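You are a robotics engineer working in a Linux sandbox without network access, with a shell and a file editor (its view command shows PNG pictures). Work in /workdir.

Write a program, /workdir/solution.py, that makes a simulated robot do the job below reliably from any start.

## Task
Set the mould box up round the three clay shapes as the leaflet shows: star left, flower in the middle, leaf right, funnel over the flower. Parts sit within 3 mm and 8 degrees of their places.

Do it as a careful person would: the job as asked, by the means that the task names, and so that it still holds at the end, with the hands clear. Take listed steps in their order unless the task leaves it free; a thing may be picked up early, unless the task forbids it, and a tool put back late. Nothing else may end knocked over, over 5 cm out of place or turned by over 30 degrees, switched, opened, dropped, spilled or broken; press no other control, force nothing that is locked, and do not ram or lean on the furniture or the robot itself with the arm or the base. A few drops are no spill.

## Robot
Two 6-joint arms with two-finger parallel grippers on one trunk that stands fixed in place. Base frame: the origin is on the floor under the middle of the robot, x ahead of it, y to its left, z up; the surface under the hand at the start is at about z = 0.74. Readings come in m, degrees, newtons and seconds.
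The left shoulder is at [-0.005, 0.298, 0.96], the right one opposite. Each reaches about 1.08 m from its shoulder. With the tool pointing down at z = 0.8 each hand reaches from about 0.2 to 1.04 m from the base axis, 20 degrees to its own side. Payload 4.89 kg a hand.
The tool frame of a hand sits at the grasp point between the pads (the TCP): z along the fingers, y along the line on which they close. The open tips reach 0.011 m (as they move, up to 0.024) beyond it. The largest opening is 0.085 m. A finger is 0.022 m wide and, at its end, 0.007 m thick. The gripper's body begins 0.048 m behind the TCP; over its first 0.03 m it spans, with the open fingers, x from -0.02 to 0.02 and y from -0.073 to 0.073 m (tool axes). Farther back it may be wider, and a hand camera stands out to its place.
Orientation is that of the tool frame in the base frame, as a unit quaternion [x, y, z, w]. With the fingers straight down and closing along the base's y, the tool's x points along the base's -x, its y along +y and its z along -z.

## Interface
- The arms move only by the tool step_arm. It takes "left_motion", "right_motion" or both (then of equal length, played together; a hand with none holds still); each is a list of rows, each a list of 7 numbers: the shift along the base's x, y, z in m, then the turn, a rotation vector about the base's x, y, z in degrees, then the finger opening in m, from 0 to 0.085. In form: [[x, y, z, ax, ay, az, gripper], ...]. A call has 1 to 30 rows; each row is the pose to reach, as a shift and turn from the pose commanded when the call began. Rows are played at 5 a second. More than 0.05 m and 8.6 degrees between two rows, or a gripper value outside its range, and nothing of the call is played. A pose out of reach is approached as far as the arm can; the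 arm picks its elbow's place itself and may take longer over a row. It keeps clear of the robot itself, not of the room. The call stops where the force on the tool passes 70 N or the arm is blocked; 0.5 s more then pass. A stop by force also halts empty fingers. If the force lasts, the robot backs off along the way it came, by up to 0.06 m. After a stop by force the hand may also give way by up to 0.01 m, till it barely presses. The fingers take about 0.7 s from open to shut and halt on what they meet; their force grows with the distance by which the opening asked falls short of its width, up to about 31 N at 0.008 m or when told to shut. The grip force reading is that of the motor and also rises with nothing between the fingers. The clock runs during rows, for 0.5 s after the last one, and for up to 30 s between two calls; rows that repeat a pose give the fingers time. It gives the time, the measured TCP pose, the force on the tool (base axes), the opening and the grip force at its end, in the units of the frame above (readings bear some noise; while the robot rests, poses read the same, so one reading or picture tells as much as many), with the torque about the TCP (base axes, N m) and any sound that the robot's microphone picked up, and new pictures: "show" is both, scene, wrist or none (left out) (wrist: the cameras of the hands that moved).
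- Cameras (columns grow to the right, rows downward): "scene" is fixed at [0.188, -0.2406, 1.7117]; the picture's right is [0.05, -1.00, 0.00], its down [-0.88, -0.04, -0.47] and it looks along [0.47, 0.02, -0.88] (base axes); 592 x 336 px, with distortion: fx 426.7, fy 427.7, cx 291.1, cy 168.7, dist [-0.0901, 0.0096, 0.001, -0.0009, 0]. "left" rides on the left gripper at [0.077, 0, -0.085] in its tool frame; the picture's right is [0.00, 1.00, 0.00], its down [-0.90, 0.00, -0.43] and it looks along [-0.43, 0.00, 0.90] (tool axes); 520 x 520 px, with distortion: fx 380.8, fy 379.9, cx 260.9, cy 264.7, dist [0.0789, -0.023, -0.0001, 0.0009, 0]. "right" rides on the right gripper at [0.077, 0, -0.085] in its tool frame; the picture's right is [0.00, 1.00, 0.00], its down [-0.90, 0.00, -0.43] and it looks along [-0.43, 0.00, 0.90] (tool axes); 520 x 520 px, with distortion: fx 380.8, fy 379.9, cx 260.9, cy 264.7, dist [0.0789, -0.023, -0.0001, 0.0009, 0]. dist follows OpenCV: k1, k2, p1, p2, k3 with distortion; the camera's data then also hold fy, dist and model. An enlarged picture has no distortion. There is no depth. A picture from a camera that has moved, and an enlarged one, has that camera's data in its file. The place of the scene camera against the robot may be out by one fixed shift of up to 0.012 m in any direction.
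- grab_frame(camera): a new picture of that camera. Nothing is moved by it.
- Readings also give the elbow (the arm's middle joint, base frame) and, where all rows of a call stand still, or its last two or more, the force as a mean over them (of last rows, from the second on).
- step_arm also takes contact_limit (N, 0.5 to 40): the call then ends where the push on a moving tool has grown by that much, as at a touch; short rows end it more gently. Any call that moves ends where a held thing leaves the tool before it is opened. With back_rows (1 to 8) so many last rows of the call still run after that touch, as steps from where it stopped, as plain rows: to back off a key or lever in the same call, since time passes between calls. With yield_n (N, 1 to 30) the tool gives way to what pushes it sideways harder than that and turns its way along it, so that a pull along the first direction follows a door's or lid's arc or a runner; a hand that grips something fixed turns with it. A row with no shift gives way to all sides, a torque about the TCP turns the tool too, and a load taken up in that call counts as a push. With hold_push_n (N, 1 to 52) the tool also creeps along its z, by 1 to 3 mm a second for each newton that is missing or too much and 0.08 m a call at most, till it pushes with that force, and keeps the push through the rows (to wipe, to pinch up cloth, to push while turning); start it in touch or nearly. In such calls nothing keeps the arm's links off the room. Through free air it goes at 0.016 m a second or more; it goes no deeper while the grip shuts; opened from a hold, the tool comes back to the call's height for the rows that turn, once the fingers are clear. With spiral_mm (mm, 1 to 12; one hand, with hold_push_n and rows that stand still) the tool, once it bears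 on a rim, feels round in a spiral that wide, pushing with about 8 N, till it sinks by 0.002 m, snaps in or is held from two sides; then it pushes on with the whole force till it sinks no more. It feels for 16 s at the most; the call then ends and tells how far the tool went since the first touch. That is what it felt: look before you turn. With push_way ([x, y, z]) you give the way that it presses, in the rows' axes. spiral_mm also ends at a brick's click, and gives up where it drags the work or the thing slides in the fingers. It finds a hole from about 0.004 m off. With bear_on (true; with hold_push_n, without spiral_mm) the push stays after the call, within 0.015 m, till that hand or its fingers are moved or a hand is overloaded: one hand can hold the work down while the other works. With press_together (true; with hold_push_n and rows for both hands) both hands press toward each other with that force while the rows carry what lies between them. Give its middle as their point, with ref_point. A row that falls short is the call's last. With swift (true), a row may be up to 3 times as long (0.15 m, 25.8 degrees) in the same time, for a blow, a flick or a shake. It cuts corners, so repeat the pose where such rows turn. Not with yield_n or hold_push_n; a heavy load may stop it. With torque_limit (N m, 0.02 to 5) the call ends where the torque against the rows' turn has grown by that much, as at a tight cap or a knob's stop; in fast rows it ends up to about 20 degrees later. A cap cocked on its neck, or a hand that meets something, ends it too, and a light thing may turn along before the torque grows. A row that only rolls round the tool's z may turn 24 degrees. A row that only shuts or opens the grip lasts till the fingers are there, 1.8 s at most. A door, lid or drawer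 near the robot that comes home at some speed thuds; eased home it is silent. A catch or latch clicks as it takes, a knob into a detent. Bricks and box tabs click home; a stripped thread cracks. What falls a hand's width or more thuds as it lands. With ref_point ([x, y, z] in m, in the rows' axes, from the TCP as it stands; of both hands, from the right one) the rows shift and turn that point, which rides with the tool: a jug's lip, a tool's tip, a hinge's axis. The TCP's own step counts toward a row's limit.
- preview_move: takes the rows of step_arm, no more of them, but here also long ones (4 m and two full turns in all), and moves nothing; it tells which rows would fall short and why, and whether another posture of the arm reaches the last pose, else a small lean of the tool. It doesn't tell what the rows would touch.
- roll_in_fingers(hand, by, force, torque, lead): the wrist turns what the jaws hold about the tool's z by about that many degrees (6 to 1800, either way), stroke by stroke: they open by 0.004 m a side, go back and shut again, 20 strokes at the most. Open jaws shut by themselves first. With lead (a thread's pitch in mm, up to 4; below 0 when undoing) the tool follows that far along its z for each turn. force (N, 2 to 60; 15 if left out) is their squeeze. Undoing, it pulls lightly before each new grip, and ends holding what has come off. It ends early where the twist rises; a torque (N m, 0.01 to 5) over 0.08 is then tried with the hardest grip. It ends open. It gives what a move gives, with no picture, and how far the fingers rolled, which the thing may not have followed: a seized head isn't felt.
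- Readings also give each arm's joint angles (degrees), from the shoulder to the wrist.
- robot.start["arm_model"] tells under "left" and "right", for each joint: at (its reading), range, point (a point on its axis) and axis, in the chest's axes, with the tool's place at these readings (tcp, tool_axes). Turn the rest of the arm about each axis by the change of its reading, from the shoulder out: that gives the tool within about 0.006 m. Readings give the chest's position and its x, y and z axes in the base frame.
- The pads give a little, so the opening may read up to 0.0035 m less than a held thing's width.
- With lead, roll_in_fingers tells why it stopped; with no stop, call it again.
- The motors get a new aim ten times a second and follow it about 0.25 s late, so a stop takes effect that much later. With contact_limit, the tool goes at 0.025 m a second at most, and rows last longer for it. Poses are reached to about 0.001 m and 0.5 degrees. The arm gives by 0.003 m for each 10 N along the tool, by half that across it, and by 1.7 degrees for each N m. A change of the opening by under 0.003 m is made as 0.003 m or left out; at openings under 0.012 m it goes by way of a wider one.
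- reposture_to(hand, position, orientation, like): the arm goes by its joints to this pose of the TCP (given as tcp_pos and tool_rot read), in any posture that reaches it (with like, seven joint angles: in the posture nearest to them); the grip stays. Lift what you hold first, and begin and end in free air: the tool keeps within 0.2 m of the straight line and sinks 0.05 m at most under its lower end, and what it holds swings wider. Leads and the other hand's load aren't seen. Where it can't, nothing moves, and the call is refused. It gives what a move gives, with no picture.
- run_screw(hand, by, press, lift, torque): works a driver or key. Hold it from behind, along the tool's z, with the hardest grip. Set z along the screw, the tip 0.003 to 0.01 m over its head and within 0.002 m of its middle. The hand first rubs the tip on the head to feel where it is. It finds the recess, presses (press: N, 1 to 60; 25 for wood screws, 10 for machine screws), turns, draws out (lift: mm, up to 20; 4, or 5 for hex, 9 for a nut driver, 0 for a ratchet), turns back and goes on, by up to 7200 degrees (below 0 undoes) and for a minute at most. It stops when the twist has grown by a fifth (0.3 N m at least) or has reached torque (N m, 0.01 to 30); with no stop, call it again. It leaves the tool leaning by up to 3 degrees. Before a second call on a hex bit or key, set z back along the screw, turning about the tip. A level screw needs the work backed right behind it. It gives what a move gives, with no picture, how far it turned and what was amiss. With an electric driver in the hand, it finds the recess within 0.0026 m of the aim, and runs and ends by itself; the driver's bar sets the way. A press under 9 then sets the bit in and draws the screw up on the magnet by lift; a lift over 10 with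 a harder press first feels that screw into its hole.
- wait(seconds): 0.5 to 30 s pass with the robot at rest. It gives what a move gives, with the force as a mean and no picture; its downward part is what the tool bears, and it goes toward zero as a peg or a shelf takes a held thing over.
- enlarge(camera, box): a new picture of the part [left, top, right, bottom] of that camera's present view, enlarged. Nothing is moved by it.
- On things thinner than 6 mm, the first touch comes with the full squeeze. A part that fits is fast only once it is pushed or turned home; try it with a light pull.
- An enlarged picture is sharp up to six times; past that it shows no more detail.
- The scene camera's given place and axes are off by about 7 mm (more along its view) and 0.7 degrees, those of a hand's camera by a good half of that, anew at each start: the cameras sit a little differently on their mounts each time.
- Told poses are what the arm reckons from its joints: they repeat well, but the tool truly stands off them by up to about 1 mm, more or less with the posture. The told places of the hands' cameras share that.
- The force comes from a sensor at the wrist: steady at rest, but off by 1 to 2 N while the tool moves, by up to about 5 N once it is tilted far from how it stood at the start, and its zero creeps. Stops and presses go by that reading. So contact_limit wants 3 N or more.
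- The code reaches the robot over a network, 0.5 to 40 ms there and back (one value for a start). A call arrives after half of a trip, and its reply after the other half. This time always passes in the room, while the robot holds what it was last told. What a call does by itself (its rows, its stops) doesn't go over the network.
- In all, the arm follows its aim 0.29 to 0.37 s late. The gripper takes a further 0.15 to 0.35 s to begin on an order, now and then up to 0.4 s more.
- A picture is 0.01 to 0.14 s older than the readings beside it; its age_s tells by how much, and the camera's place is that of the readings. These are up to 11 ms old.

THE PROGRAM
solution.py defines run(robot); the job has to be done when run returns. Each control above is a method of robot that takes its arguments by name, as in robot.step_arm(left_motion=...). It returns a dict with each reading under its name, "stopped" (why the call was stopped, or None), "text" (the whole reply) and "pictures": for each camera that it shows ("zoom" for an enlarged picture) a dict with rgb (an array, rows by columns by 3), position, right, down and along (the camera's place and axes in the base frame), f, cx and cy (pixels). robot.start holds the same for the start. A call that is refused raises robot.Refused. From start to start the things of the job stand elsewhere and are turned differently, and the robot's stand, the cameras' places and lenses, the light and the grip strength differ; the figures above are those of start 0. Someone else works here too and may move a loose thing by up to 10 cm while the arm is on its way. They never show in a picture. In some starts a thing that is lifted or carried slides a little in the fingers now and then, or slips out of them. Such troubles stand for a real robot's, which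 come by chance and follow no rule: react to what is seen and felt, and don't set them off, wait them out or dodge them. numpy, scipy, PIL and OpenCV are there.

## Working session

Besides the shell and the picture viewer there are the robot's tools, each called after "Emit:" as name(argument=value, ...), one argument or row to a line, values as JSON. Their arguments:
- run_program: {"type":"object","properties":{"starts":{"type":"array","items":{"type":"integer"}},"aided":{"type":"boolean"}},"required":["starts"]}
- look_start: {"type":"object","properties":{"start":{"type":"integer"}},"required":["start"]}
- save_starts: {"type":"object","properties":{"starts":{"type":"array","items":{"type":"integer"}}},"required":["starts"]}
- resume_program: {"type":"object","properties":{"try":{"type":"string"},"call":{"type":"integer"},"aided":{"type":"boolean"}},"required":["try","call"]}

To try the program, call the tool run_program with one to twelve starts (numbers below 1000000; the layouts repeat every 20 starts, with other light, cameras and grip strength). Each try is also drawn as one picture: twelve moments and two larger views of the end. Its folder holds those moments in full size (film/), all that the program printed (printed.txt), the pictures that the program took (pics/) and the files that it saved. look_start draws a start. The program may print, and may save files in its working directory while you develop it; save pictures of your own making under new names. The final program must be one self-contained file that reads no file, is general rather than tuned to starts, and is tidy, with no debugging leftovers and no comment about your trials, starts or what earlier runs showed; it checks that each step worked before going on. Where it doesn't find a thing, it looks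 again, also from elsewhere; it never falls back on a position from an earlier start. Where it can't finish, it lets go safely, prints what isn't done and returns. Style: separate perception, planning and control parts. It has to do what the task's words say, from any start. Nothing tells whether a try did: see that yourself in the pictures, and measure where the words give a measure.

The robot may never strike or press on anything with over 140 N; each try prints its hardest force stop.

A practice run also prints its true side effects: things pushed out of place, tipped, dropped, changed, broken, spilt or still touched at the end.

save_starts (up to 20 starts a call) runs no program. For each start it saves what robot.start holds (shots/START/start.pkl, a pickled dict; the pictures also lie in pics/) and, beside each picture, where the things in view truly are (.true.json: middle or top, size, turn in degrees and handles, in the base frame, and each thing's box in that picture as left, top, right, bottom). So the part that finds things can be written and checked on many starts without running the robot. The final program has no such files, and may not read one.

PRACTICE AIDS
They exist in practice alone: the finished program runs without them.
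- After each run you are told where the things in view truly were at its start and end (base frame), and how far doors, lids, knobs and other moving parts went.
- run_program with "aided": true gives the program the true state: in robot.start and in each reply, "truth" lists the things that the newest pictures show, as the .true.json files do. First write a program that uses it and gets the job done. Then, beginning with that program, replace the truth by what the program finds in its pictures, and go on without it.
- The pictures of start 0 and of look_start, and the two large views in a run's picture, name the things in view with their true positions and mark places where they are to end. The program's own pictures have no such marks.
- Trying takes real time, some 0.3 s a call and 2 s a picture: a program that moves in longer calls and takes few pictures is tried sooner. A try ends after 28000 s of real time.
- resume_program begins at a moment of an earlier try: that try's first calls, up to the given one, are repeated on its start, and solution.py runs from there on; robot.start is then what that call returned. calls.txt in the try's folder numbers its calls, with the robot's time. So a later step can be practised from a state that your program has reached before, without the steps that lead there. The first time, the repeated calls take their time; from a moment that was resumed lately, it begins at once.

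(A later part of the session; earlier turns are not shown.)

```bash
cd /workdir; cat src/08_scene.py src/12_looking.py
```

```text
# =============================================================================================
# Perception: what stands where
# =============================================================================================

COLOURS = ("blue", "pink", "orange", "brown", "pale")
LEAST_SUPPORT = 0.45


@dataclass(eq=False)
class Part:
    kind: Kind
    pose: np.ndarray
    seat: int = None        # the index of the place that it sits in
    measured: bool = False  # whether its pose was found from close by
    tries: int = 0

    @property
    def middle(self):
        return apply(self.pose, self.kind.solid.centre)


@dataclass
class Scene:
    board: np.ndarray
    base: np.ndarray
    clutter: list = field(default_factory=list)
    parts: list = field(default_factory=list)
    unknown: list = field(default_factory=list)     # room that parts not yet found may take up

    def move_base(self, pose):
        pose = flat_pose(*pose[:3, 3], yaw_of(pose))
        for part in self.parts:
            if part.seat is not None:
                part.pose = pose @ inverse(self.base) @ part.pose
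        self.base = pose

    def hiders(self, *without):
        """The (solid, pose) pairs of the kit, without the given parts."""
        return [(BOARD, self.board), (BASE, self.base)] + self.part_solids(*without)

    def part_solids(self, *without):
        return [(part.kind.solid, part.pose) for part in self.parts if part not in without]

    def surroundings(self):
        return [(BEHIND_BOARD, self.board)] + [(heap, np.eye(4)) for heap in self.clutter]

    def solids(self, *without):
        return self.hiders(*without) + self.surroundings() + self.unknown + [(TABLE, self.board)]

    def missing(self, kind):
        return len(kind.places) - sum(part.kind is kind for part in self.parts)

    def free_seats(self, kind):
        taken = [part.seat for part in self.parts if part.kind is kind]
        return [seat for seat in range(len(kind.places)) if seat not in taken]

    def holds(self, point, colour):
        """Whether a known part is at that point, or one of that colour right beside it."""
        return any(part.kind.solid.depth(apply(inverse(part.pose), point)) < 5 * MM * (part.kind.colour == colour)
                   for part in self.parts)

    def seat_error(self, kind, pose, seat):
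        """How far (m, degrees) a part in that pose is from sitting in the seat."""
        turns = [turn + extra for turn in kind.turns for extra in (0,) + kind.look_alikes]
        return pose_gap(kind, pose, self.base @ kind.places[seat], turns)

    def sits(self, kind, pose, seat, leniency=1.0):
        shift, angle = self.seat_error(kind, pose, seat)
        return shift < 1.6 * MM * leniency and angle < 4.5 * leniency

    def settle(self, part):
        """Notes that the part is in place if it sits in a free seat."""
        for seat in self.free_seats(part.kind):
            if self.sits(part.kind, part.pose, seat, 1.3):
                part.pose, part.seat = self.base @ part.kind.places[seat], seat


def best_pictures(point, pictures, hiders, count=3):
    """The pictures that show the point largest, and from different sides."""
    left = [picture for picture in pictures if picture.holds(picture.project(point), 15)
            and not picture.behind_fingers(point[None], 6 * MM)[0]
            and not hidden(point[None] + 5 * MM * UP, picture.pose[:3, 3], hiders)[0]]
    chosen = []

    def cost(picture):
        alike = max([unit(picture.pose[:3, 3] - point) @ unit(other.pose[:3, 3] - point) for other in chosen] + [0.8])
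        return picture.pixel_size(point) * (1 + 4 * (alike - 0.8))

    while left and len(chosen) < count:
        chosen.append(min(left, key=cost))
        left.remove(chosen[-1])
    return chosen


def recheck_parts(scene, pictures):
    """Forgets the loose parts that are no longer where they were, and marks the seated ones that
    seem to have shifted as loose, so that they get a closer look."""
    for part in list(scene.parts):
        hiders = scene.hiders(part)
        views = best_pictures(part.middle, pictures, [], 4)
        if not views:
            continue
        fit = fit_pose(part.kind.solid, part.pose, views, NEARBY, hiders, COARSE_TO_FINE[1:])
        gone = fit.seen > 30 and fit.support < LEAST_SUPPORT * fit.in_sight - 0.1
        part.measured = False
        if part.seat is None:
            if gone:
                scene.parts.remove(part)
        elif fit.in_sight > 0.9:
            in_seat = fit_pose(part.kind.solid, part.pose, views, NEARBY / 8, hiders, COARSE_TO_FINE[3:])
            if gone or fit.support > in_seat.support + 0.1 and not scene.sits(part.kind, fit.pose, part.seat, 1.6):
                part.seat = None


def find_walls_in_rack(scene, pictures):
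    slack = np.r_[1 * MM, 10 * MM, 1 * MM, np.radians([2, 2, 1])]
    for slot in RACK_SLOTS:
        pose = scene.board @ slot
        views = best_pictures(pose[:3, 3] + 0.05 * UP, pictures, scene.hiders(), 4)
        if views and not any(part.kind in WALLS and distance(part.pose, pose) < 0.025 for part in scene.parts):
            fit, kind = max(((fit_pose(kind.solid, pose, views, slack, scene.hiders(), COARSE_TO_FINE[1:]), kind)
                             for kind in WALLS), key=lambda pair: pair[0].support)
            if fit.support > LEAST_SUPPORT and scene.missing(kind):
                scene.parts.append(Part(kind, fit.pose))


def colour_share(scene, kind, pose, pictures):
    """How much of the part's outline has its colour in the pictures."""
    shown = [colours_of(picture).of_part(kind.colour, scene.board, scene.base)
             [outline_mask(picture, kind.solid, pose) & colours_of(picture).free] for picture in pictures]
    return float(np.mean([pixels.sum() / max(len(pixels), 1) for pixels in shown]))


def rests(scene, kind, pose):
    """Whether a part in that pose would lie on something, sunk into it by no more than its peg."""
    return -13 * MM < Obstacles(scene.hiders() + [(TABLE, scene.board)]).gap(kind.solid, pose, 0.01) < 5 * MM


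def identify(scene, colour, sightings):
    """Adds the missing parts of that colour that fit best at the (spot, pictures) sightings."""
    found = []
    for (spot, views), kind in itertools.product(sightings, KINDS):
        if len(views) > 1 and kind.colour == colour and scene.missing(kind):
            fit = search_pose(kind, spot, views, scene.hiders())
            if rests(scene, kind, fit.pose):
                found.append((fit.support * min(1, colour_share(scene, kind, fit.pose, views) / 0.4), Part(kind, fit.pose)))
    for score, part in sorted(found, key=lambda pair: -pair[0]):
        if score > LEAST_SUPPORT and scene.missing(part.kind) and not scene.holds(part.middle, colour):
            scene.parts.append(part)


def unexplained_spots(scene, colour, pictures):
    """Spots of a colour of which parts are missing, where no known part is."""
    if not any(scene.missing(kind) for kind in KINDS if kind.colour == colour):
        return []
    known = scene.surroundings() + scene.part_solids() + [(LABEL_SOLID, scene.base)]
    spots = find_spots(colour, pictures, scene.board, scene.base, known)
    return [spot for spot in spots if not scene.holds(spot, colour)][:6]


def take_stock(scene, pictures):
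    """Adds the missing parts that pictures of the whole board show."""
    find_walls_in_rack(scene, pictures)
    for colour in COLOURS:
        spots = unexplained_spots(scene, colour, pictures)
        identify(scene, colour, [(spot, best_pictures(spot, pictures, scene.hiders())) for spot in spots])


def turn_peg_by_slot(scene, part):
    """Where the part stands in a slot, gives its peg the slot's direction; returns whether it does."""
    for slot in [scene.board @ slot for slot in SHAPE_SLOTS] + [scene.base @ kind.places[0] for kind in SHAPES]:
        for turn in (0,) + part.kind.look_alikes:
            pose = part.pose @ flat_pose(0, 0, 0, turn)
            shift, angle = pose_gap(part.kind, pose, slot)
            if shift < 5 * MM and angle < 12:
                part.pose = pose
                return True
    return False


def turn_peg_by_sight(scene, part, pictures):
    """Gives the part's peg the direction that the pictures show; returns whether they show it clearly."""
    poses = [part.pose @ flat_pose(0, 0, 0, turn) for turn in (0,) + part.kind.look_alikes]
    slack = np.r_[[0.3 * MM] * 3, np.radians([0.5, 0.5, 1])]
    fits = [fit_pose(PEG_SOLID, pose, pictures, slack, scene.hiders(part) + [(part.kind.solid, pose)], [1 * MM] * 2)
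            for pose in poses]
    scores = np.array([(fit.support + 0.03) / (fit.in_sight + 0.08) for fit in fits])
    part.pose = poses[scores.argmax()]
    return fits[scores.argmax()].seen > 24 and scores.max() > max(0.6, np.sort(scores)[-2] + 0.2)


def seat_shift(scene, target, pictures):
    """How far the tops of the walls that a part has to meet stand off their places."""
    slack = np.r_[0.2 * MM, 0.5 * MM, 0.1 * MM, np.radians([1, 0.1, 0.3])]
    shifts = collections.defaultdict(list)
    for wall in scene.parts:
        if wall.kind in WALLS and wall.seat is not None:
            pose, corner = scene.base @ wall.kind.places[wall.seat], wall.kind.solid.corners.max(0)
            along, across, _ = apply(inverse(pose), target[:3, 3])
            top = np.array([np.clip(along, -corner[0], corner[0]), 0, corner[2]])
            if np.hypot(along - top[0], across) < 45 * MM:
                fit = fit_pose(wall.kind.solid, pose, pictures, slack, scene.hiders(wall), COARSE_TO_FINE[2:],
                               axes=pose[:3, :3])
                if fit.support > LEAST_SUPPORT * fit.in_sight:
                    shifts[wall.kind].append(pose[:3, 1] * ((apply(fit.pose, top) - apply(pose, top)) @ pose[:3, 1]))
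    return sum((np.mean(values, axis=0) for values in shifts.values()), np.zeros(3))
# =============================================================================================
# Control: moving the two hands about and looking
# =============================================================================================

OVERVIEWS = ((0.62, 0.15), (0.62, -0.2), (0.75, -0.3), (0.75, 0.25), (0.48, -0.3), (0.48, 0.25))
CALIBRATION_VIEWS = ((0.27, 0, 45), (0.26, 80, 30), (0.26, -80, 30), (0.25, 0, 12))     # span, turn, slant
STOCK_VIEWS = (                                                                          # x, y, heading, slant
    (0.04, 0.2, -80, 30), (-0.08, 0.2, 0, 30), (-0.02, 0.28, 80, 15), (-0.08, 0.02, 80, 30), (0.04, -0.14, 80, 30),
    (-0.08, -0.22, 80, 15), (-0.08, -0.22, 0, 30), (0.04, -0.3, -80, 30), (-0.02, -0.06, -80, 15))
WIDER_VIEWS = (
    (0, 0, 0, 2), (0, 0.22, 0, 2), (0, -0.22, 0, 2), (-0.05, 0.42, 80, 15), (-0.05, -0.42, -80, 15),
    (-0.27, 0.33, 80, 10), (-0.27, 0.11, 80, 10), (-0.27, -0.11, -80, 10), (-0.27, -0.33, -80, 10))
UNKNOWN_GROUND = Solid([block(0, 1500, -1000, 1000, 0, 950)], 500 * MM)


class Crew:
    """The two hands and what they know of the scene."""

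    def __init__(self, robot):
        self.hands = self.left, self.right = Hand(robot, "left"), Hand(robot, "right")
        self.scene = None
        self.surveys = 0

    def other(self, hand):
        return self.right if hand is self.left else self.left

    def nearer_hand(self, point):
        return min(self.hands, key=lambda hand: np.linalg.norm(point - hand.kinematics.points[0]))

    def obstacles(self, hand, with_other=False):
        other = self.other(hand)
        solids = self.scene.solids(hand.load, other.load) if self.scene else [(UNKNOWN_GROUND, np.eye(4))]
        if not with_other:
            return Obstacles(solids)
        solids += [(gripper_at(other.opening), other.pose), (other.load.kind.solid, other.pose @ other.held)]
        return Obstacles(solids, other.kinematics.link_balls(other.joints))

    def park(self, hand):
        if distance(hand.aim, hand.rest) > 0.01:
            hand.move(*plan_travel(hand, hand.rest, self.obstacles(hand)), stride=0.045)

    def travel(self, hand, goal):
        """Takes the hand to the goal, after the other one has made room unless it holds something."""
        other = self.other(hand)
        if not other.load:
            self.park(other)
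        path = plan_travel(hand, goal, self.obstacles(hand, with_other=bool(other.load)))
        hand.move(*path, stride=0.03 if hand.load else 0.045)

    def view(self, hand, point, span, heading, slants, half_width=None, **wishes):
        """A list with a picture of the point from about that side; empty if the hand finds no view."""
        hand.open(WIDEST)
        pose = plan_view(hand, self.obstacles(hand), point, span, heading, slants, **wishes)
        if pose is None:
            return []
        self.travel(hand, pose)
        return [hand.look(None if half_width is None else point, half_width)]

    def find_kit(self, attempt):
        """Finds the board and the base, and calibrates both hand cameras on the base."""
        self.scene, overview, base = None, [], None
        aside = (0, 20, -20)[attempt % 3]
        for x, y in OVERVIEWS:
            point = np.array([x, y, TABLE_HEIGHT])
            overview += self.view(self.nearer_hand(point), point, 0.52, aside, (10, 20, 30))
            board = find_board(overview) if len(overview) > 1 + attempt % 4 else None
            base = None if board is None else find_base(overview, board)
            if base is not None:
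                break
        if base is None:
            raise Trouble("the board with the base is not in view")
        self.scene = Scene(board, base, find_clutter(overview, board), unknown=[(UNKNOWN_PARTS, board)])
        for hand in self.right, self.left:
            middle, pictures = self.scene.base[:3, 3], []
            for span, turn, slant in CALIBRATION_VIEWS:
                heading = hand.heading_to(middle) + turn + aside
                pictures += self.view(hand, middle, span, heading, (slant, slant + 10), 0.115)
            fit = calibrate(hand.camera, self.scene.base, pictures, hand.look())
            if fit.support < max(0.76 - 0.05 * attempt, 0.6):
                raise Trouble(f"the base does not match its model in the {hand.side} camera")
            self.scene.base = fit.pose
        board[2, 3] = self.scene.base[2, 3] - BASE_HEIGHT
        fits = [fit_pose(BOARD, board @ place(x, 0), overview, LEVEL, reaches=2.5 * COARSE_TO_FINE) for x in (0, -10, 10)]
        self.scene.board = max(fits, key=lambda fit: fit.support).pose

    def sweep(self, views):
        """Pictures of the board from those views, at each survey from a little elsewhere."""
        turn, span = ((-25, 0.34), (0, 0.38), (25, 0.44))[self.surveys % 3]
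        pictures = []
        for x, y, heading, slant in views:
            hand = self.left if y > -0.04 else self.right
            pictures += self.view(hand, apply(self.scene.board, [x, y, 0]), span, heading + turn, (slant, slant + 10))
        return pictures

    def survey(self):
        """Looks over the whole board and lists the parts; looks closer and farther out for those it misses."""
        scene = self.scene
        scene.unknown = [(UNKNOWN_PARTS, scene.board)]
        self.surveys += 1
        pictures = self.sweep(STOCK_VIEWS)
        if not self.refit_base(pictures, LEVEL, 8 * MM):
            base = find_base(pictures, scene.board)
            scene.move_base(scene.base if base is None else base)
            if not self.refit_base(pictures, LEVEL, 10 * MM):
                raise Trouble("the base is not in view")
        scene.clutter = find_clutter(pictures, scene.board)
        recheck_parts(scene, pictures)
        self.find_missing(pictures)
        if any(scene.missing(kind) for kind in KINDS):
            self.find_missing(self.sweep(WIDER_VIEWS))
        scene.unknown = []

    def find_missing(self, pictures):
        """Adds the parts that the pictures show, with a close look at what they leave unexplained."""
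        scene = self.scene
        take_stock(scene, pictures)
        for colour in COLOURS:
            for spot in unexplained_spots(scene, colour, pictures):
                kinds = [kind for kind in KINDS if kind.colour == colour and scene.missing(kind)]
                if kinds and not scene.holds(spot, colour):
                    largest = max(kinds, key=lambda kind: kind.solid.radius)
                    identify(scene, colour, [(spot, self.close_ups(self.nearer_hand(spot), spot, largest))])

    def refit_base(self, pictures, slack, reach):
        """Moves the base, with what sits on it, to where the pictures show it, if they do."""
        scene = self.scene
        seated = [part for part in scene.parts if part.seat is not None]
        mould = make_mould(tuple((part.kind, part.seat) for part in seated))
        fit = max((fit_pose(mould, scene.base, pictures, slack, scene.part_solids(*seated), reaches)
                   for reaches in (COARSE_TO_FINE[2:], np.geomspace(reach, COARSE_TO_FINE[-1], 6))),
                  key=lambda fit: fit.support)
        if fit.support > LEAST_SUPPORT * fit.in_sight and fit.seen > 30:
            scene.move_base(fit.pose)
            return True
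        return False

    def close_ups(self, hand, point, kind, part=None):
        """Two enlarged pictures of a part of that kind at the point, from different sides."""
        targets = apply(part.pose, kind.solid.points[::15]) if part else point[None]
        hiders, pictures = self.scene.hiders(part), []
        for turn in (-35, 40):
            pictures += self.view(hand, point, viewing_span(kind), hand.heading_to(point) + turn, (35, 25, 48, 12),
                                  kind.solid.radius + 0.018, targets=targets, hiders=hiders, earlier=pictures)
        if not pictures:
            raise Trouble(f"the {hand.side} hand finds no view of the {kind.name}")
        return pictures

    def measure(self, hand, part):
        """Finds the part's exact pose from close by, with the way its peg lies."""
        scene, kind = self.scene, part.kind
        pictures, hiders = self.close_ups(hand, part.middle, kind, part), scene.hiders(part)
        fit = fit_pose(kind.solid, part.pose, pictures, NEARBY, hiders)
        if kind in SHAPES or kind is STUD or fit.support < 0.75 * fit.in_sight:
            fresh = search_pose(kind, part.middle, pictures, hiders)
            fit = fresh if fresh.support > fit.support + 0.03 else fit
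        if fit.support < LEAST_SUPPORT * fit.in_sight or fit.seen < 30:
            scene.parts.remove(part)
            raise Trouble(f"the {kind.name} is no longer where it was")
        part.pose, part.measured = fit.pose, True
        if any(scene.sits(kind, part.pose, seat, 4) for seat in scene.free_seats(kind)):
            self.refit_base([hand.look(part.middle, 0.1)], BASE_DRIFT, 4 * MM)
            scene.settle(part)
        if kind is STUD:
            part.pose = with_level_x(part.pose)
        if kind.look_alikes and not turn_peg_by_slot(scene, part):
            pictures = list(pictures)
            for turn in (0, 50, -50):
                if turn_peg_by_sight(scene, part, pictures):
                    break
                peg = apply(part.pose, PEG_SOLID.points[::3])
                pictures += self.view(hand, peg.mean(0), 0.24, hand.heading_to(part.middle) + turn, (70, 58, 78, 45), 0.03,
                                      targets=peg, hiders=scene.hiders(), earlier=pictures[2:])
            else:
                turn_peg_by_sight(scene, part, pictures)
```

```bash
cd /workdir; cat src/13_assembly.py src/02_kit.py
```

```text
# =============================================================================================
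# Control: the assembly
# =============================================================================================

FEELING_OFFSETS = np.array([(0, 0), (0, 0), (1, 0), (-1, 0), (0, 1), (0, -1), (2, 0), (-2, 0)]) * 0.8 * MM
ENGAGED = 4.5 * MM
MOST_TROUBLES = 14


class Assembler(Crew):
    def assemble(self):
        """Works through the leaflet, taking stock anew after every trouble."""
        kit_found, doubtful, troubles = False, True, 0
        while True:
            try:
                if not kit_found:
                    self.find_kit(troubles)
                kit_found = True
                if doubtful:
                    self.survey()
                doubtful = False
                step = self.open_step()
                if not step:
                    return self.final_check()
                self.advance(step)
            except Trouble as trouble:
                print("Trouble:", trouble)
                doubtful, troubles = True, troubles + 1
                if troubles > MOST_TROUBLES:
                    raise
                self.free_hands()

    def open_step(self):
        """The kinds that still have free seats in the first unfinished step of the leaflet."""
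        steps = ([kind for kind in step if self.scene.free_seats(kind)] for step in LEAFLET_STEPS)
        return next(filter(None, steps), None)

    def advance(self, kinds):
        """Takes a close look at the next loose part of these kinds, or mounts it if it has had one.
        All shapes get their look first, since that which the others would hinder most goes first."""
        scene = self.scene
        parts = sorted((part for part in scene.parts if part.kind in kinds and part.seat is None),
                       key=lambda part: (part.tries, part.middle[0]))
        if not parts:
            raise Trouble("not found: " + ", ".join(kind.name for kind in kinds))
        parts = parts if kinds[0] in SHAPES else parts[:1]
        for part in parts:
            if not part.measured:
                return self.measure(self.nearer_hand(part.middle), part)

        def hindrance(part):
            others = [(kind.solid, scene.base @ kind.places[0]) for kind in kinds if kind is not part.kind]
            transfer = TransferPlanner(scene, part, self.hands, others).with_one_hand(HANDOVER_COST + 8)
            return -(part.tries // 2), transfer.cost if transfer else np.inf, part.kind is LEAF

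        return self.mount(max(parts, key=hindrance) if len(parts) > 1 else parts[0])

    def mount(self, part):
        part.tries, part.measured = part.tries + 1, False
        transfer = TransferPlanner(self.scene, part, self.hands).cheapest()
        if transfer is None:
            self.lift_out(part)
            raise Trouble(f"no grip brings the {part.kind.name} from there into its place")
        self.pick(transfer.picker, part, transfer.pick_grip)
        if transfer.meeting is not None:
            self.hand_over(part, transfer)
        self.insert(transfer.placer, part, transfer)
        self.confirm(transfer.placer, part, transfer)
        print(f"The {part.kind.name} is in place.")

    def lift_out(self, part):
        """Picks the part up in any way, so that it can be put down where there is more room."""
        pick = TransferPlanner(self.scene, part, self.hands, more_grips=makeshift_grips(part)).any_pick()
        if pick is None:
            raise Trouble(f"the fingers find no room round the {part.kind.name}")
        hand, grip = pick
        self.pick(hand, part, grip)

    def sight(self, hand, part, slack, hiders=()):
        """The part's fit in one enlarged picture from where the hand is."""
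        picture = hand.look(part.middle, part.kind.solid.radius + 0.012)
        return fit_nearby(part.kind, part.pose, picture, slack, self.scene.hiders(part) + list(hiders))

    def take(self, hand, part, grip, slack, hiders=()):
        """Comes to the part, makes sure of its pose, and shuts the fingers on it."""
        hand.open(grip.width + grip.room)
        self.travel(hand, backed_off(part.pose @ grip.tool, HOVER))
        fit = self.sight(hand, part, slack, hiders)
        shift, angle = pose_gap(part.kind, fit.pose, part.pose)
        moved = shift > 3 * MM + 3 * slack[0] or angle > 8 + 3 * np.degrees(slack[3])
        if moved or fit.support < (LEAST_SUPPORT - 0.1) * fit.in_sight:
            raise Trouble(f"the {part.kind.name} is no longer where it was")
        part.pose = fit.pose
        tool = part.pose @ grip.tool
        try:
            if hand.creep(backed_off(tool, 12 * MM), 4 * MM) or hand.creep(tool, 2 * MM):
                raise Trouble(f"the {hand.side} hand met something on its way to the {part.kind.name}")
            hand.shut_on(part, grip)
        except Trouble:
            hand.move(backed_off(hand.aim, HOVER), stride=0.01)
            raise

    def pick(self, hand, part, grip):
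        self.take(hand, part, grip, np.r_[[0.7 * MM] * 3, np.radians([0.7] * 3)])
        hand.move(shifted(hand.aim, 0.02 * UP), stride=5 * MM)

    def hand_over(self, part, transfer):
        giver, taker = transfer.picker, transfer.placer
        self.travel(giver, transfer.meeting @ inverse(giver.held))
        self.measure_load(giver)
        part.pose = giver.pose @ giver.held
        hiders = [(gripper_at(giver.opening), giver.pose)]
        taker.open(transfer.place_grip.width + PICK_ROOM)
        self.travel(taker, backed_off(part.pose @ transfer.place_grip.tool, 3 * HOVER))
        try:
            self.take(taker, part, transfer.place_grip, np.r_[[1.5 * MM] * 3, np.radians([3] * 3)], hiders)
        except Trouble:
            taker.move(backed_off(taker.aim, 2 * HOVER), stride=0.012)
            raise
        giver.open(giver.width + PICK_ROOM)
        giver.move(backed_off(giver.aim, 3 * HOVER), stride=0.012)

    def measure_load(self, hand):
        """Finds how the part lies between the fingers, also where it has slid."""
        part = hand.load
        part.pose = hand.pose @ hand.held
        picture = hand.look(part.middle, part.kind.solid.radius + 0.008)
        fit = fit_in_hand(part.kind, part.pose, picture, self.scene.hiders(part))
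        if fit.support < (LEAST_SUPPORT + 0.1) * fit.in_sight:
            raise Trouble(f"the {part.kind.name} does not lie in the fingers as it was taken")
        part.pose, hand.held = fit.pose, inverse(hand.pose) @ fit.pose

    def measure_seat(self, hand, target):
        """Looks at the base past the held part; returns the pose that the part has to come to."""
        part, scene = hand.load, self.scene
        part.pose = hand.pose @ hand.held
        pictures = [hand.look((scene.base @ target)[:3, 3], 0.1)]
        if not self.refit_base(pictures, BASE_DRIFT, 6 * MM):
            raise Trouble("the base is no longer where it was")
        goal = scene.base @ target
        if part.kind in (SHORT_WALL, CLIP, BRIDGE):
            goal = shifted(goal, seat_shift(scene, goal, pictures))
        tool, obstacles = goal @ inverse(hand.held), self.obstacles(hand)
        if obstacles.gap(gripper_at(hand.opening), tool, 1 * MM) < -1.5 * MM or reach_cost(hand, obstacles, tool) == np.inf:
            raise Trouble(f"the {part.kind.name} has shifted in the fingers too far to be set in")
        return goal

    def insert(self, hand, part, transfer):
        """Lowers the part into its seat by touch, feeling round it where it lands on the rim."""
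        def tool_at(height, offset=np.zeros(3)):
            return shifted(goal, UP * height + offset) @ inverse(hand.held)

        entry = part.kind.entry
        goal = self.scene.base @ transfer.target
        self.travel(hand, tool_at(entry + HOVER))
        self.measure_load(hand)
        goal = self.measure_seat(hand, transfer.target)
        hand.move(tool_at(entry + 16 * MM))
        height = entry
        for ahead, aside in FEELING_OFFSETS:
            hand.creep(tool_at(height + 7 * MM), 3 * MM, 2 * TOUCH)
            self.measure_load(hand)
            goal = self.measure_seat(hand, transfer.target)
            facing_way = unit((hand.pose @ hand.camera.mount)[:3, 2] * (1, 1, 0))
            offset = ahead * facing_way + aside * np.cross(UP, facing_way)
            hand.creep(tool_at(height + 2.5 * MM, offset), 1.5 * MM)
            hand.creep(tool_at(0, offset), 1.2 * MM)
            height = min((hand.pose @ hand.held)[2, 3] - goal[2, 3], entry)
            if height < min(entry, GROOVE_DEPTH * MM) - ENGAGED:
                break
            hand.move(shifted(hand.aim, 11 * MM * UP), stride=4 * MM)
        else:
            raise Trouble(f"the {part.kind.name} does not go into its place")
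        hand.open(hand.width + RELEASE_ROOM)
        part.pose = goal
        hand.move(backed_off(hand.aim, HOVER), stride=8 * MM)

    def confirm(self, hand, part, transfer):
        """Checks that the part sits in its seat, from close by if the first look leaves doubt."""
        scene, kind = self.scene, part.kind
        self.refit_base([hand.look(part.middle, 0.1)], BASE_DRIFT, 4 * MM)
        part.pose = scene.base @ transfer.target
        fit = self.sight(hand, part, np.r_[0.7 * MM, 0.7 * MM, 4 * MM, np.radians([4, 4, 4])])
        if fit.support > LEAST_SUPPORT * fit.in_sight and scene.sits(kind, fit.pose, transfer.seat):
            scene.settle(part)
        else:
            self.measure(hand, part)
        if part.seat is None:
            shift, angle = scene.seat_error(kind, part.pose, transfer.seat)
            raise Trouble(f"the {kind.name} sits {shift / MM:.1f} mm and {angle:.0f} degrees off its place")

    def final_check(self):
        """Looks at the finished mould from all round, to see that every part still sits."""
        middle, pictures = self.scene.base[:3, 3] + 0.03 * UP, []
        for turn, slant in ((0, 35), (80, 25), (-80, 25), (0, 8)):
            pictures += self.view(self.right, middle, 0.28, turn, (slant, slant + 10), 0.11)
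        self.refit_base(pictures, LEVEL, 4 * MM)
        recheck_parts(self.scene, pictures)
        if self.open_step():
            raise Trouble("out of place again: " + ", ".join(self.undone()))

    def put_down(self, hand):
        """Sets the held part down by touch where there is room round it."""
        part, tool = hand.load, plan_put_down(self.scene, hand, self.obstacles(hand))
        if tool is None:
            raise Trouble(f"there is no spot to put the {part.kind.name} down on")
        self.travel(hand, shifted(tool, 0.03 * UP))
        hand.creep(shifted(tool, -8 * MM * UP), 1.5 * MM)
        part.pose = hand.pose @ hand.held
        hand.open(hand.width + PICK_ROOM)
        hand.move(backed_off(hand.aim, HOVER), stride=0.01)

    def free_hands(self):
        """Puts down whatever is still held, forgets what has fallen, and takes both hands out of the way."""
        for hand in sorted(self.hands, key=lambda hand: bool(hand.load)):
            try:
                if hand.load and not hand.has_lost_load():
                    self.put_down(hand)
            except Trouble as trouble:
                print("Trouble:", trouble)
            if hand.load:
                self.scene.parts.remove(hand.load)
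                hand.open(hand.opening + PICK_ROOM)
            try:
                self.park(hand)
            except Trouble as trouble:
                print("Trouble:", trouble)
                hand.play(hand.rows_through([shifted(hand.aim, 0.1 * UP)], 0.02))

    def undone(self):
        counts = {kind: len(self.scene.free_seats(kind) if self.scene else kind.places) for kind in KINDS}
        return [f"{count} x {kind.name}" for kind, count in counts.items() if count]


def run(robot):
    assembler = Assembler(robot)
    try:
        assembler.assemble()
    except (Trouble, robot.Refused) as trouble:
        print("Giving up:", trouble)
        assembler.free_hands()
    undone = assembler.undone()
    print("Not in place: " + ", ".join(undone) if undone else "The mould box is set up.")
# =============================================================================================
# Models of the kit. Sizes are in mm. The base's frame lies in the middle of its top, with x
# from the FRONT label to the back and y to the left; every part's z is up once it is in place.
# =============================================================================================

HALF_TURNS = (0, 180)
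SOCKET_Y = {"star": 42, "flower": 0, "leaf": -42}
HOLES = ((-26, -21), (26, 21))
WALL_X, WALL_Y, GROOVE_DEPTH, WALL_HEIGHT = 40.5, 68, 12, 52
BASE_HEIGHT, BOARD_HEIGHT = 22 * MM, 12 * MM


class Site:
    """A place to grip a part: the jaws close along the axis and must cover some of each patch."""

    def __init__(self, axis, width, patches, cost=0.0):
        self.axis, self.width, self.cost = np.asarray(axis, float), width * MM, cost
        self.patches = [np.asarray(patch, float) * MM for patch in patches]


@dataclass(eq=False)
class Kind:
    """A sort of part: its looks, the ways to grip it, and where it goes on the base."""
    name: str
    colour: str
    solid: Solid
    turns: tuple                # turns about z (degrees) that leave it the same
    sites: list
    places: list                # poses in the base's frame
    entry: float                # how far it sinks from meeting its seat to sitting in it
    look_alikes: tuple = ()     # turns about z that change nothing but the way its peg lies


def place(x, y, z=0.0, yaw=0.0):
    return flat_pose(x * MM, y * MM, z * MM, yaw)


def patch(xs, ys, zs):
    """Points 1 mm apart over a line or a face, given by a value or a (low, high) pair per axis."""
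    spans = [np.arange(span[0] + 0.5, span[1]) if np.ndim(span) else [span] for span in (xs, ys, zs)]
    return np.array(list(itertools.product(*spans)), float)


def rim_site(heading, width, ridges, heights, cost=0.0):
    """A level grip on upright ridges that lie the given distances beside the part's axis."""
    frame = spin("z", heading)
    return Site(frame[:, 0], width, [patch(0, ridge, heights) @ frame.T for ridge in ridges], cost)


PEG = loft((rectangle(-4.85, 4.85, -1.85, 1.85), -10), (rectangle(-6, 6, -3, 3), -8.5), (rectangle(-6, 6, -3, 3), 1))
PEG_SOLID = Solid([PEG], 1 * MM)


def face_site(heading, radii, sides):
    """A grip on a shape's top and bottom, out at its rim."""
    frame = spin("z", heading)
    return Site(UP, 13, [patch(radii, side, 6.5) @ frame.T for side in sides], 0.3)


def clay_shape(name, colour, outlines, thickness, ornament, sites, look_alikes):
    pieces = [loft((outline, 6.55 - thickness / 2), (outline, 6.55 + thickness / 2)) for outline in outlines]
    on_peg = [rim_site(90, 6, (-4, 4), (-9, 0)), rim_site(0, 12, (-2, 2), (-9, 0), 1.0)]
    return Kind(name, colour, Solid(pieces + [ornament, PEG], 1.2 * MM), HALF_TURNS, sites + on_peg,
                [place(0, SOCKET_Y[name])], 10.3 * MM, look_alikes)


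RIM = (1, 12)
BOSS = turned((5.9, 11.9), (5, 14.9), (2.5, 15.8))


def make_star():
    ray = np.array([[0, 0], [9.05, -5.22], [16.9, 0], [9.05, 5.22]])
    rays = [ray @ spin("z", 60 * k)[:2, :2].T for k in range(6)]
    sites = [rim_site(30 + 60 * k, 30.2, (-8.6, 8.6), RIM) for k in range(3)]
    sites += [rim_site(60 * k, 34.6, (0,), RIM, 2.5) for k in range(3)]
    sites += [face_site(60 * k, (10, 16), (0,)) for k in range(6)]
    return clay_shape("star", "pale", rays, 11.3, BOSS, sites, (60, 120))


def make_flower():
    petals = [circle(5.7, 10.8 * spin("z", 30 + 60 * k)[:2, 0], 18) for k in range(6)]
    sites = [rim_site(60 * k, 30.2, (-5.4, 5.4), RIM) for k in range(3)]
    sites += [rim_site(30 + 60 * k, 33, (0,), RIM, 1.5) for k in range(3)]
    sites += [face_site(60 * k, (9, 15), (-5, 5)) for k in range(6)]
    return clay_shape("flower", "brown", petals + [circle(10.8, corners=6)], 11.4, BOSS, sites, (60, 120))


def make_leaf():
    along = np.linspace(-21, 21, 15)[:-1]
    arc = np.c_[along, 11.78 - np.sqrt(24.08 ** 2 - along ** 2)]
    rib = loft((circle(1, corners=12) * [12.2, 2.9], 12.7), (circle(1, corners=12) * [11.5, 1.25], 14.85))
    sites = [rim_site(90, 25, (0,), RIM), rim_site(0, 42, (0,), RIM, 2.5)]
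    sites += [face_site(heading, (7, 12), (-3, 3)) for heading in (90, 270)]
    sites += [face_site(heading, (14, 20), (0,)) for heading in (0, 180)]
    return clay_shape("leaf", "pale", [np.vstack([arc, -arc])], 12.65, rib, sites, ())


def make_stud():
    pieces = [turned((6.4, 0), (6.4, 10.1), (4.5, 14.1)), turned((1.2, -10), (2.6, -8), (2.6, 0), corners=16)]
    sites = [rim_site(heading, width, (0,), heights) for heading in range(0, 180, 30)
             for width, heights in ((12.8, (0, 10)), (5.2, (-8, 0)))]
    return Kind("stud", "pink", Solid(pieces, 0.8 * MM), tuple(range(0, 360, 15)), sites,
                [place(*hole) for hole in HOLES], 10 * MM)


def make_wall(name, length, places, entry):
    half = length / 2
    sheet = loft((rectangle(-half + 1, half - 1, -2, 2), 0), (rectangle(-half, half, -3, 3), 2),
                 (rectangle(-half, half, -3, 3), WALL_HEIGHT))
    sites = [Site((0, 1, 0), 6, [patch(x + side, 0, (WALL_HEIGHT - 16, WALL_HEIGHT)) for side in (-7, 7)], abs(x) / 15)
             for x in (0, -20, 20)]
    sites += [Site(UP, WALL_HEIGHT, [patch(x + side, (-3, 3), WALL_HEIGHT / 2) for side in (-6, 6)], abs(x) / 30)
              for x in (0, -25, 25, 15 - half, half - 15)]
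    sites += [Site((0, 1, 0), 6, [patch(side, 0, (0, 16)) for side in (-7, 7)])]
    return Kind(name, "blue", Solid([sheet], 2 * MM), HALF_TURNS, sites, places, entry)


def make_clip():
    out, slot, end = 8.8, 3.5, 24.1
    pieces = [block(-out, end, -out, out, 12, 17.8), block(-out, out, -out, end, 12, 17.8),
              block(-out, end, -out, -slot, 0, 17.8), block(-out, -slot, -out, end, 0, 17.8),
              block(slot, end, slot, out, 0, 17.8), block(slot, out, slot, end, 0, 17.8)]
    z = WALL_HEIGHT - GROOVE_DEPTH - 12
    corners = ((-1, -1, 0), (1, 1, 180), (1, -1, 90), (-1, 1, 270))
    middle = (end - out) / 2
    sites = [Site((0, 1, 0), 2 * out, [patch(along, 0, (6, 18)) for along in (15, 22)]),
             Site((1, 0, 0), 2 * out, [patch(0, along, (6, 18)) for along in (15, 22)]),
             Site((1, 0, 0), end + out, [patch(middle, side, (9, 18)) for side in (-6, 6)], 0.5),
             Site((0, 1, 0), end + out, [patch(side, middle, (9, 18)) for side in (-6, 6)], 0.5),
             Site(UP, 18, [patch((12, 24), side, 9) for side in (-6, 6)]),
             Site(UP, 18, [patch(side, (12, 24), 9) for side in (-6, 6)])]
    return Kind("clip", "orange", Solid(pieces), (0,), sites,
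                [place(x * WALL_X, y * WALL_Y, z, yaw) for x, y, yaw in corners], 12 * MM)


def make_bridge():
    pieces = [block(-51, 51, -12, 12, 8, 14), block(-37, 37, -12, 12, 0, 14), block(44, 51, -12, 12, 0, 14),
              block(-51, -44, -12, 12, 0, 14), turned((9.4, 14), (23, 32), (23, 42), corners=36)]
    sites = [rim_site(heading, 46, (0,), (32, 42)) for heading in range(0, 180, 30)]
    sites += [Site((0, 1, 0), 24, [patch(x + side, 0, (0, 14)) for side in (-6, 6)], 1.5) for x in (-40, 0, 40)]
    return Kind("bridge", "pale", Solid(pieces, 2 * MM, drawn=[(circle(21.3, corners=36), 42)]), HALF_TURNS,
                sites, [place(0, 0, WALL_HEIGHT - GROOVE_DEPTH - 8)], 8 * MM)


@functools.lru_cache(maxsize=4)
def make_mould(seated):
    """The base with the parts that sit on it, given as (kind, index of the place) pairs."""
    x, y = WALL_X + 3.35, WALL_Y + 3.35
    pieces = [block(-67, 67, -95, 95, -22, -GROOVE_DEPTH), block(6.65 - x, x - 6.65, 6.65 - y, y - 6.65, -22, 0),
              block(x, 67, -95, 95, -22, 0), block(-67, -x, -95, 95, -22, 0),
              block(-67, 67, y, 95, -22, 0), block(-67, 67, -95, -y, -22, 0)]
    pieces += [apply(kind.places[seat], piece) for kind, seat in seated for piece in kind.solid.lofts]
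    drawn = [rectangle(-6.4, 6.4, at - 3.4, at + 3.4) for at in SOCKET_Y.values()]
    drawn += [circle(2.8, hole, 12) for hole in HOLES] + [LABEL]
    return Solid(pieces, 2.5 * MM, drawn=[(outline, 0) for outline in drawn])


LABEL = rectangle(-62.2, -50, -30.2, 30.2)
LABEL_SOLID = Solid([loft((LABEL, -1), (LABEL, 0))], 10 * MM)
BASE = make_mould(())
STUD, STAR, FLOWER, LEAF, CLIP, BRIDGE = make_stud(), make_star(), make_flower(), make_leaf(), make_clip(), make_bridge()
LONG_WALL = make_wall("long wall", 142, [place(x, 0, -GROOVE_DEPTH, 90) for x in (WALL_X, -WALL_X)], GROOVE_DEPTH * MM)
SHORT_WALL = make_wall("short wall", 74, [place(0, y, -GROOVE_DEPTH) for y in (WALL_Y, -WALL_Y)], WALL_HEIGHT * MM)
SHAPES, WALLS = (STAR, FLOWER, LEAF), (LONG_WALL, SHORT_WALL)
LEAFLET_STEPS = ((STUD,), SHAPES, (LONG_WALL,), (SHORT_WALL,), (CLIP,), (BRIDGE,))
KINDS = [kind for step in LEAFLET_STEPS for kind in step]

# The kit's wooden board, in a frame in the middle of its top: the plate, the holders for the shapes
# and the studs and the rack for the walls. The room behind it, where the leaflet leans, is kept out of.
BOARD = Solid([block(-150, 150, -380, 380, -12, 0), block(-130, -80, -285, -115, 0, 12),
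               block(-125, -95, -50, 50, 0, 12), block(-105, 100, 190, 250, 0, 14)], 4 * MM)
SHAPE_SLOTS = [place(-105, y, 12) for y in (-140, -200, -260)]
RACK_SLOTS = [place(x, 220, 3, 90) for x in (-85, -30, 25, 80)]
TABLE = Solid([block(-600, 400, -900, 900, -60, -12)], 200 * MM)
BEHIND_BOARD = Solid([loft((rectangle(166, 500, -450, 450), -12), (rectangle(325, 500, -450, 450), 260))], 10 * MM)
UNKNOWN_PARTS = Solid([block(-300, 160, -450, 450, -12, 45), block(-110, 110, -110, 300, -12, 65)], 200 * MM)
```

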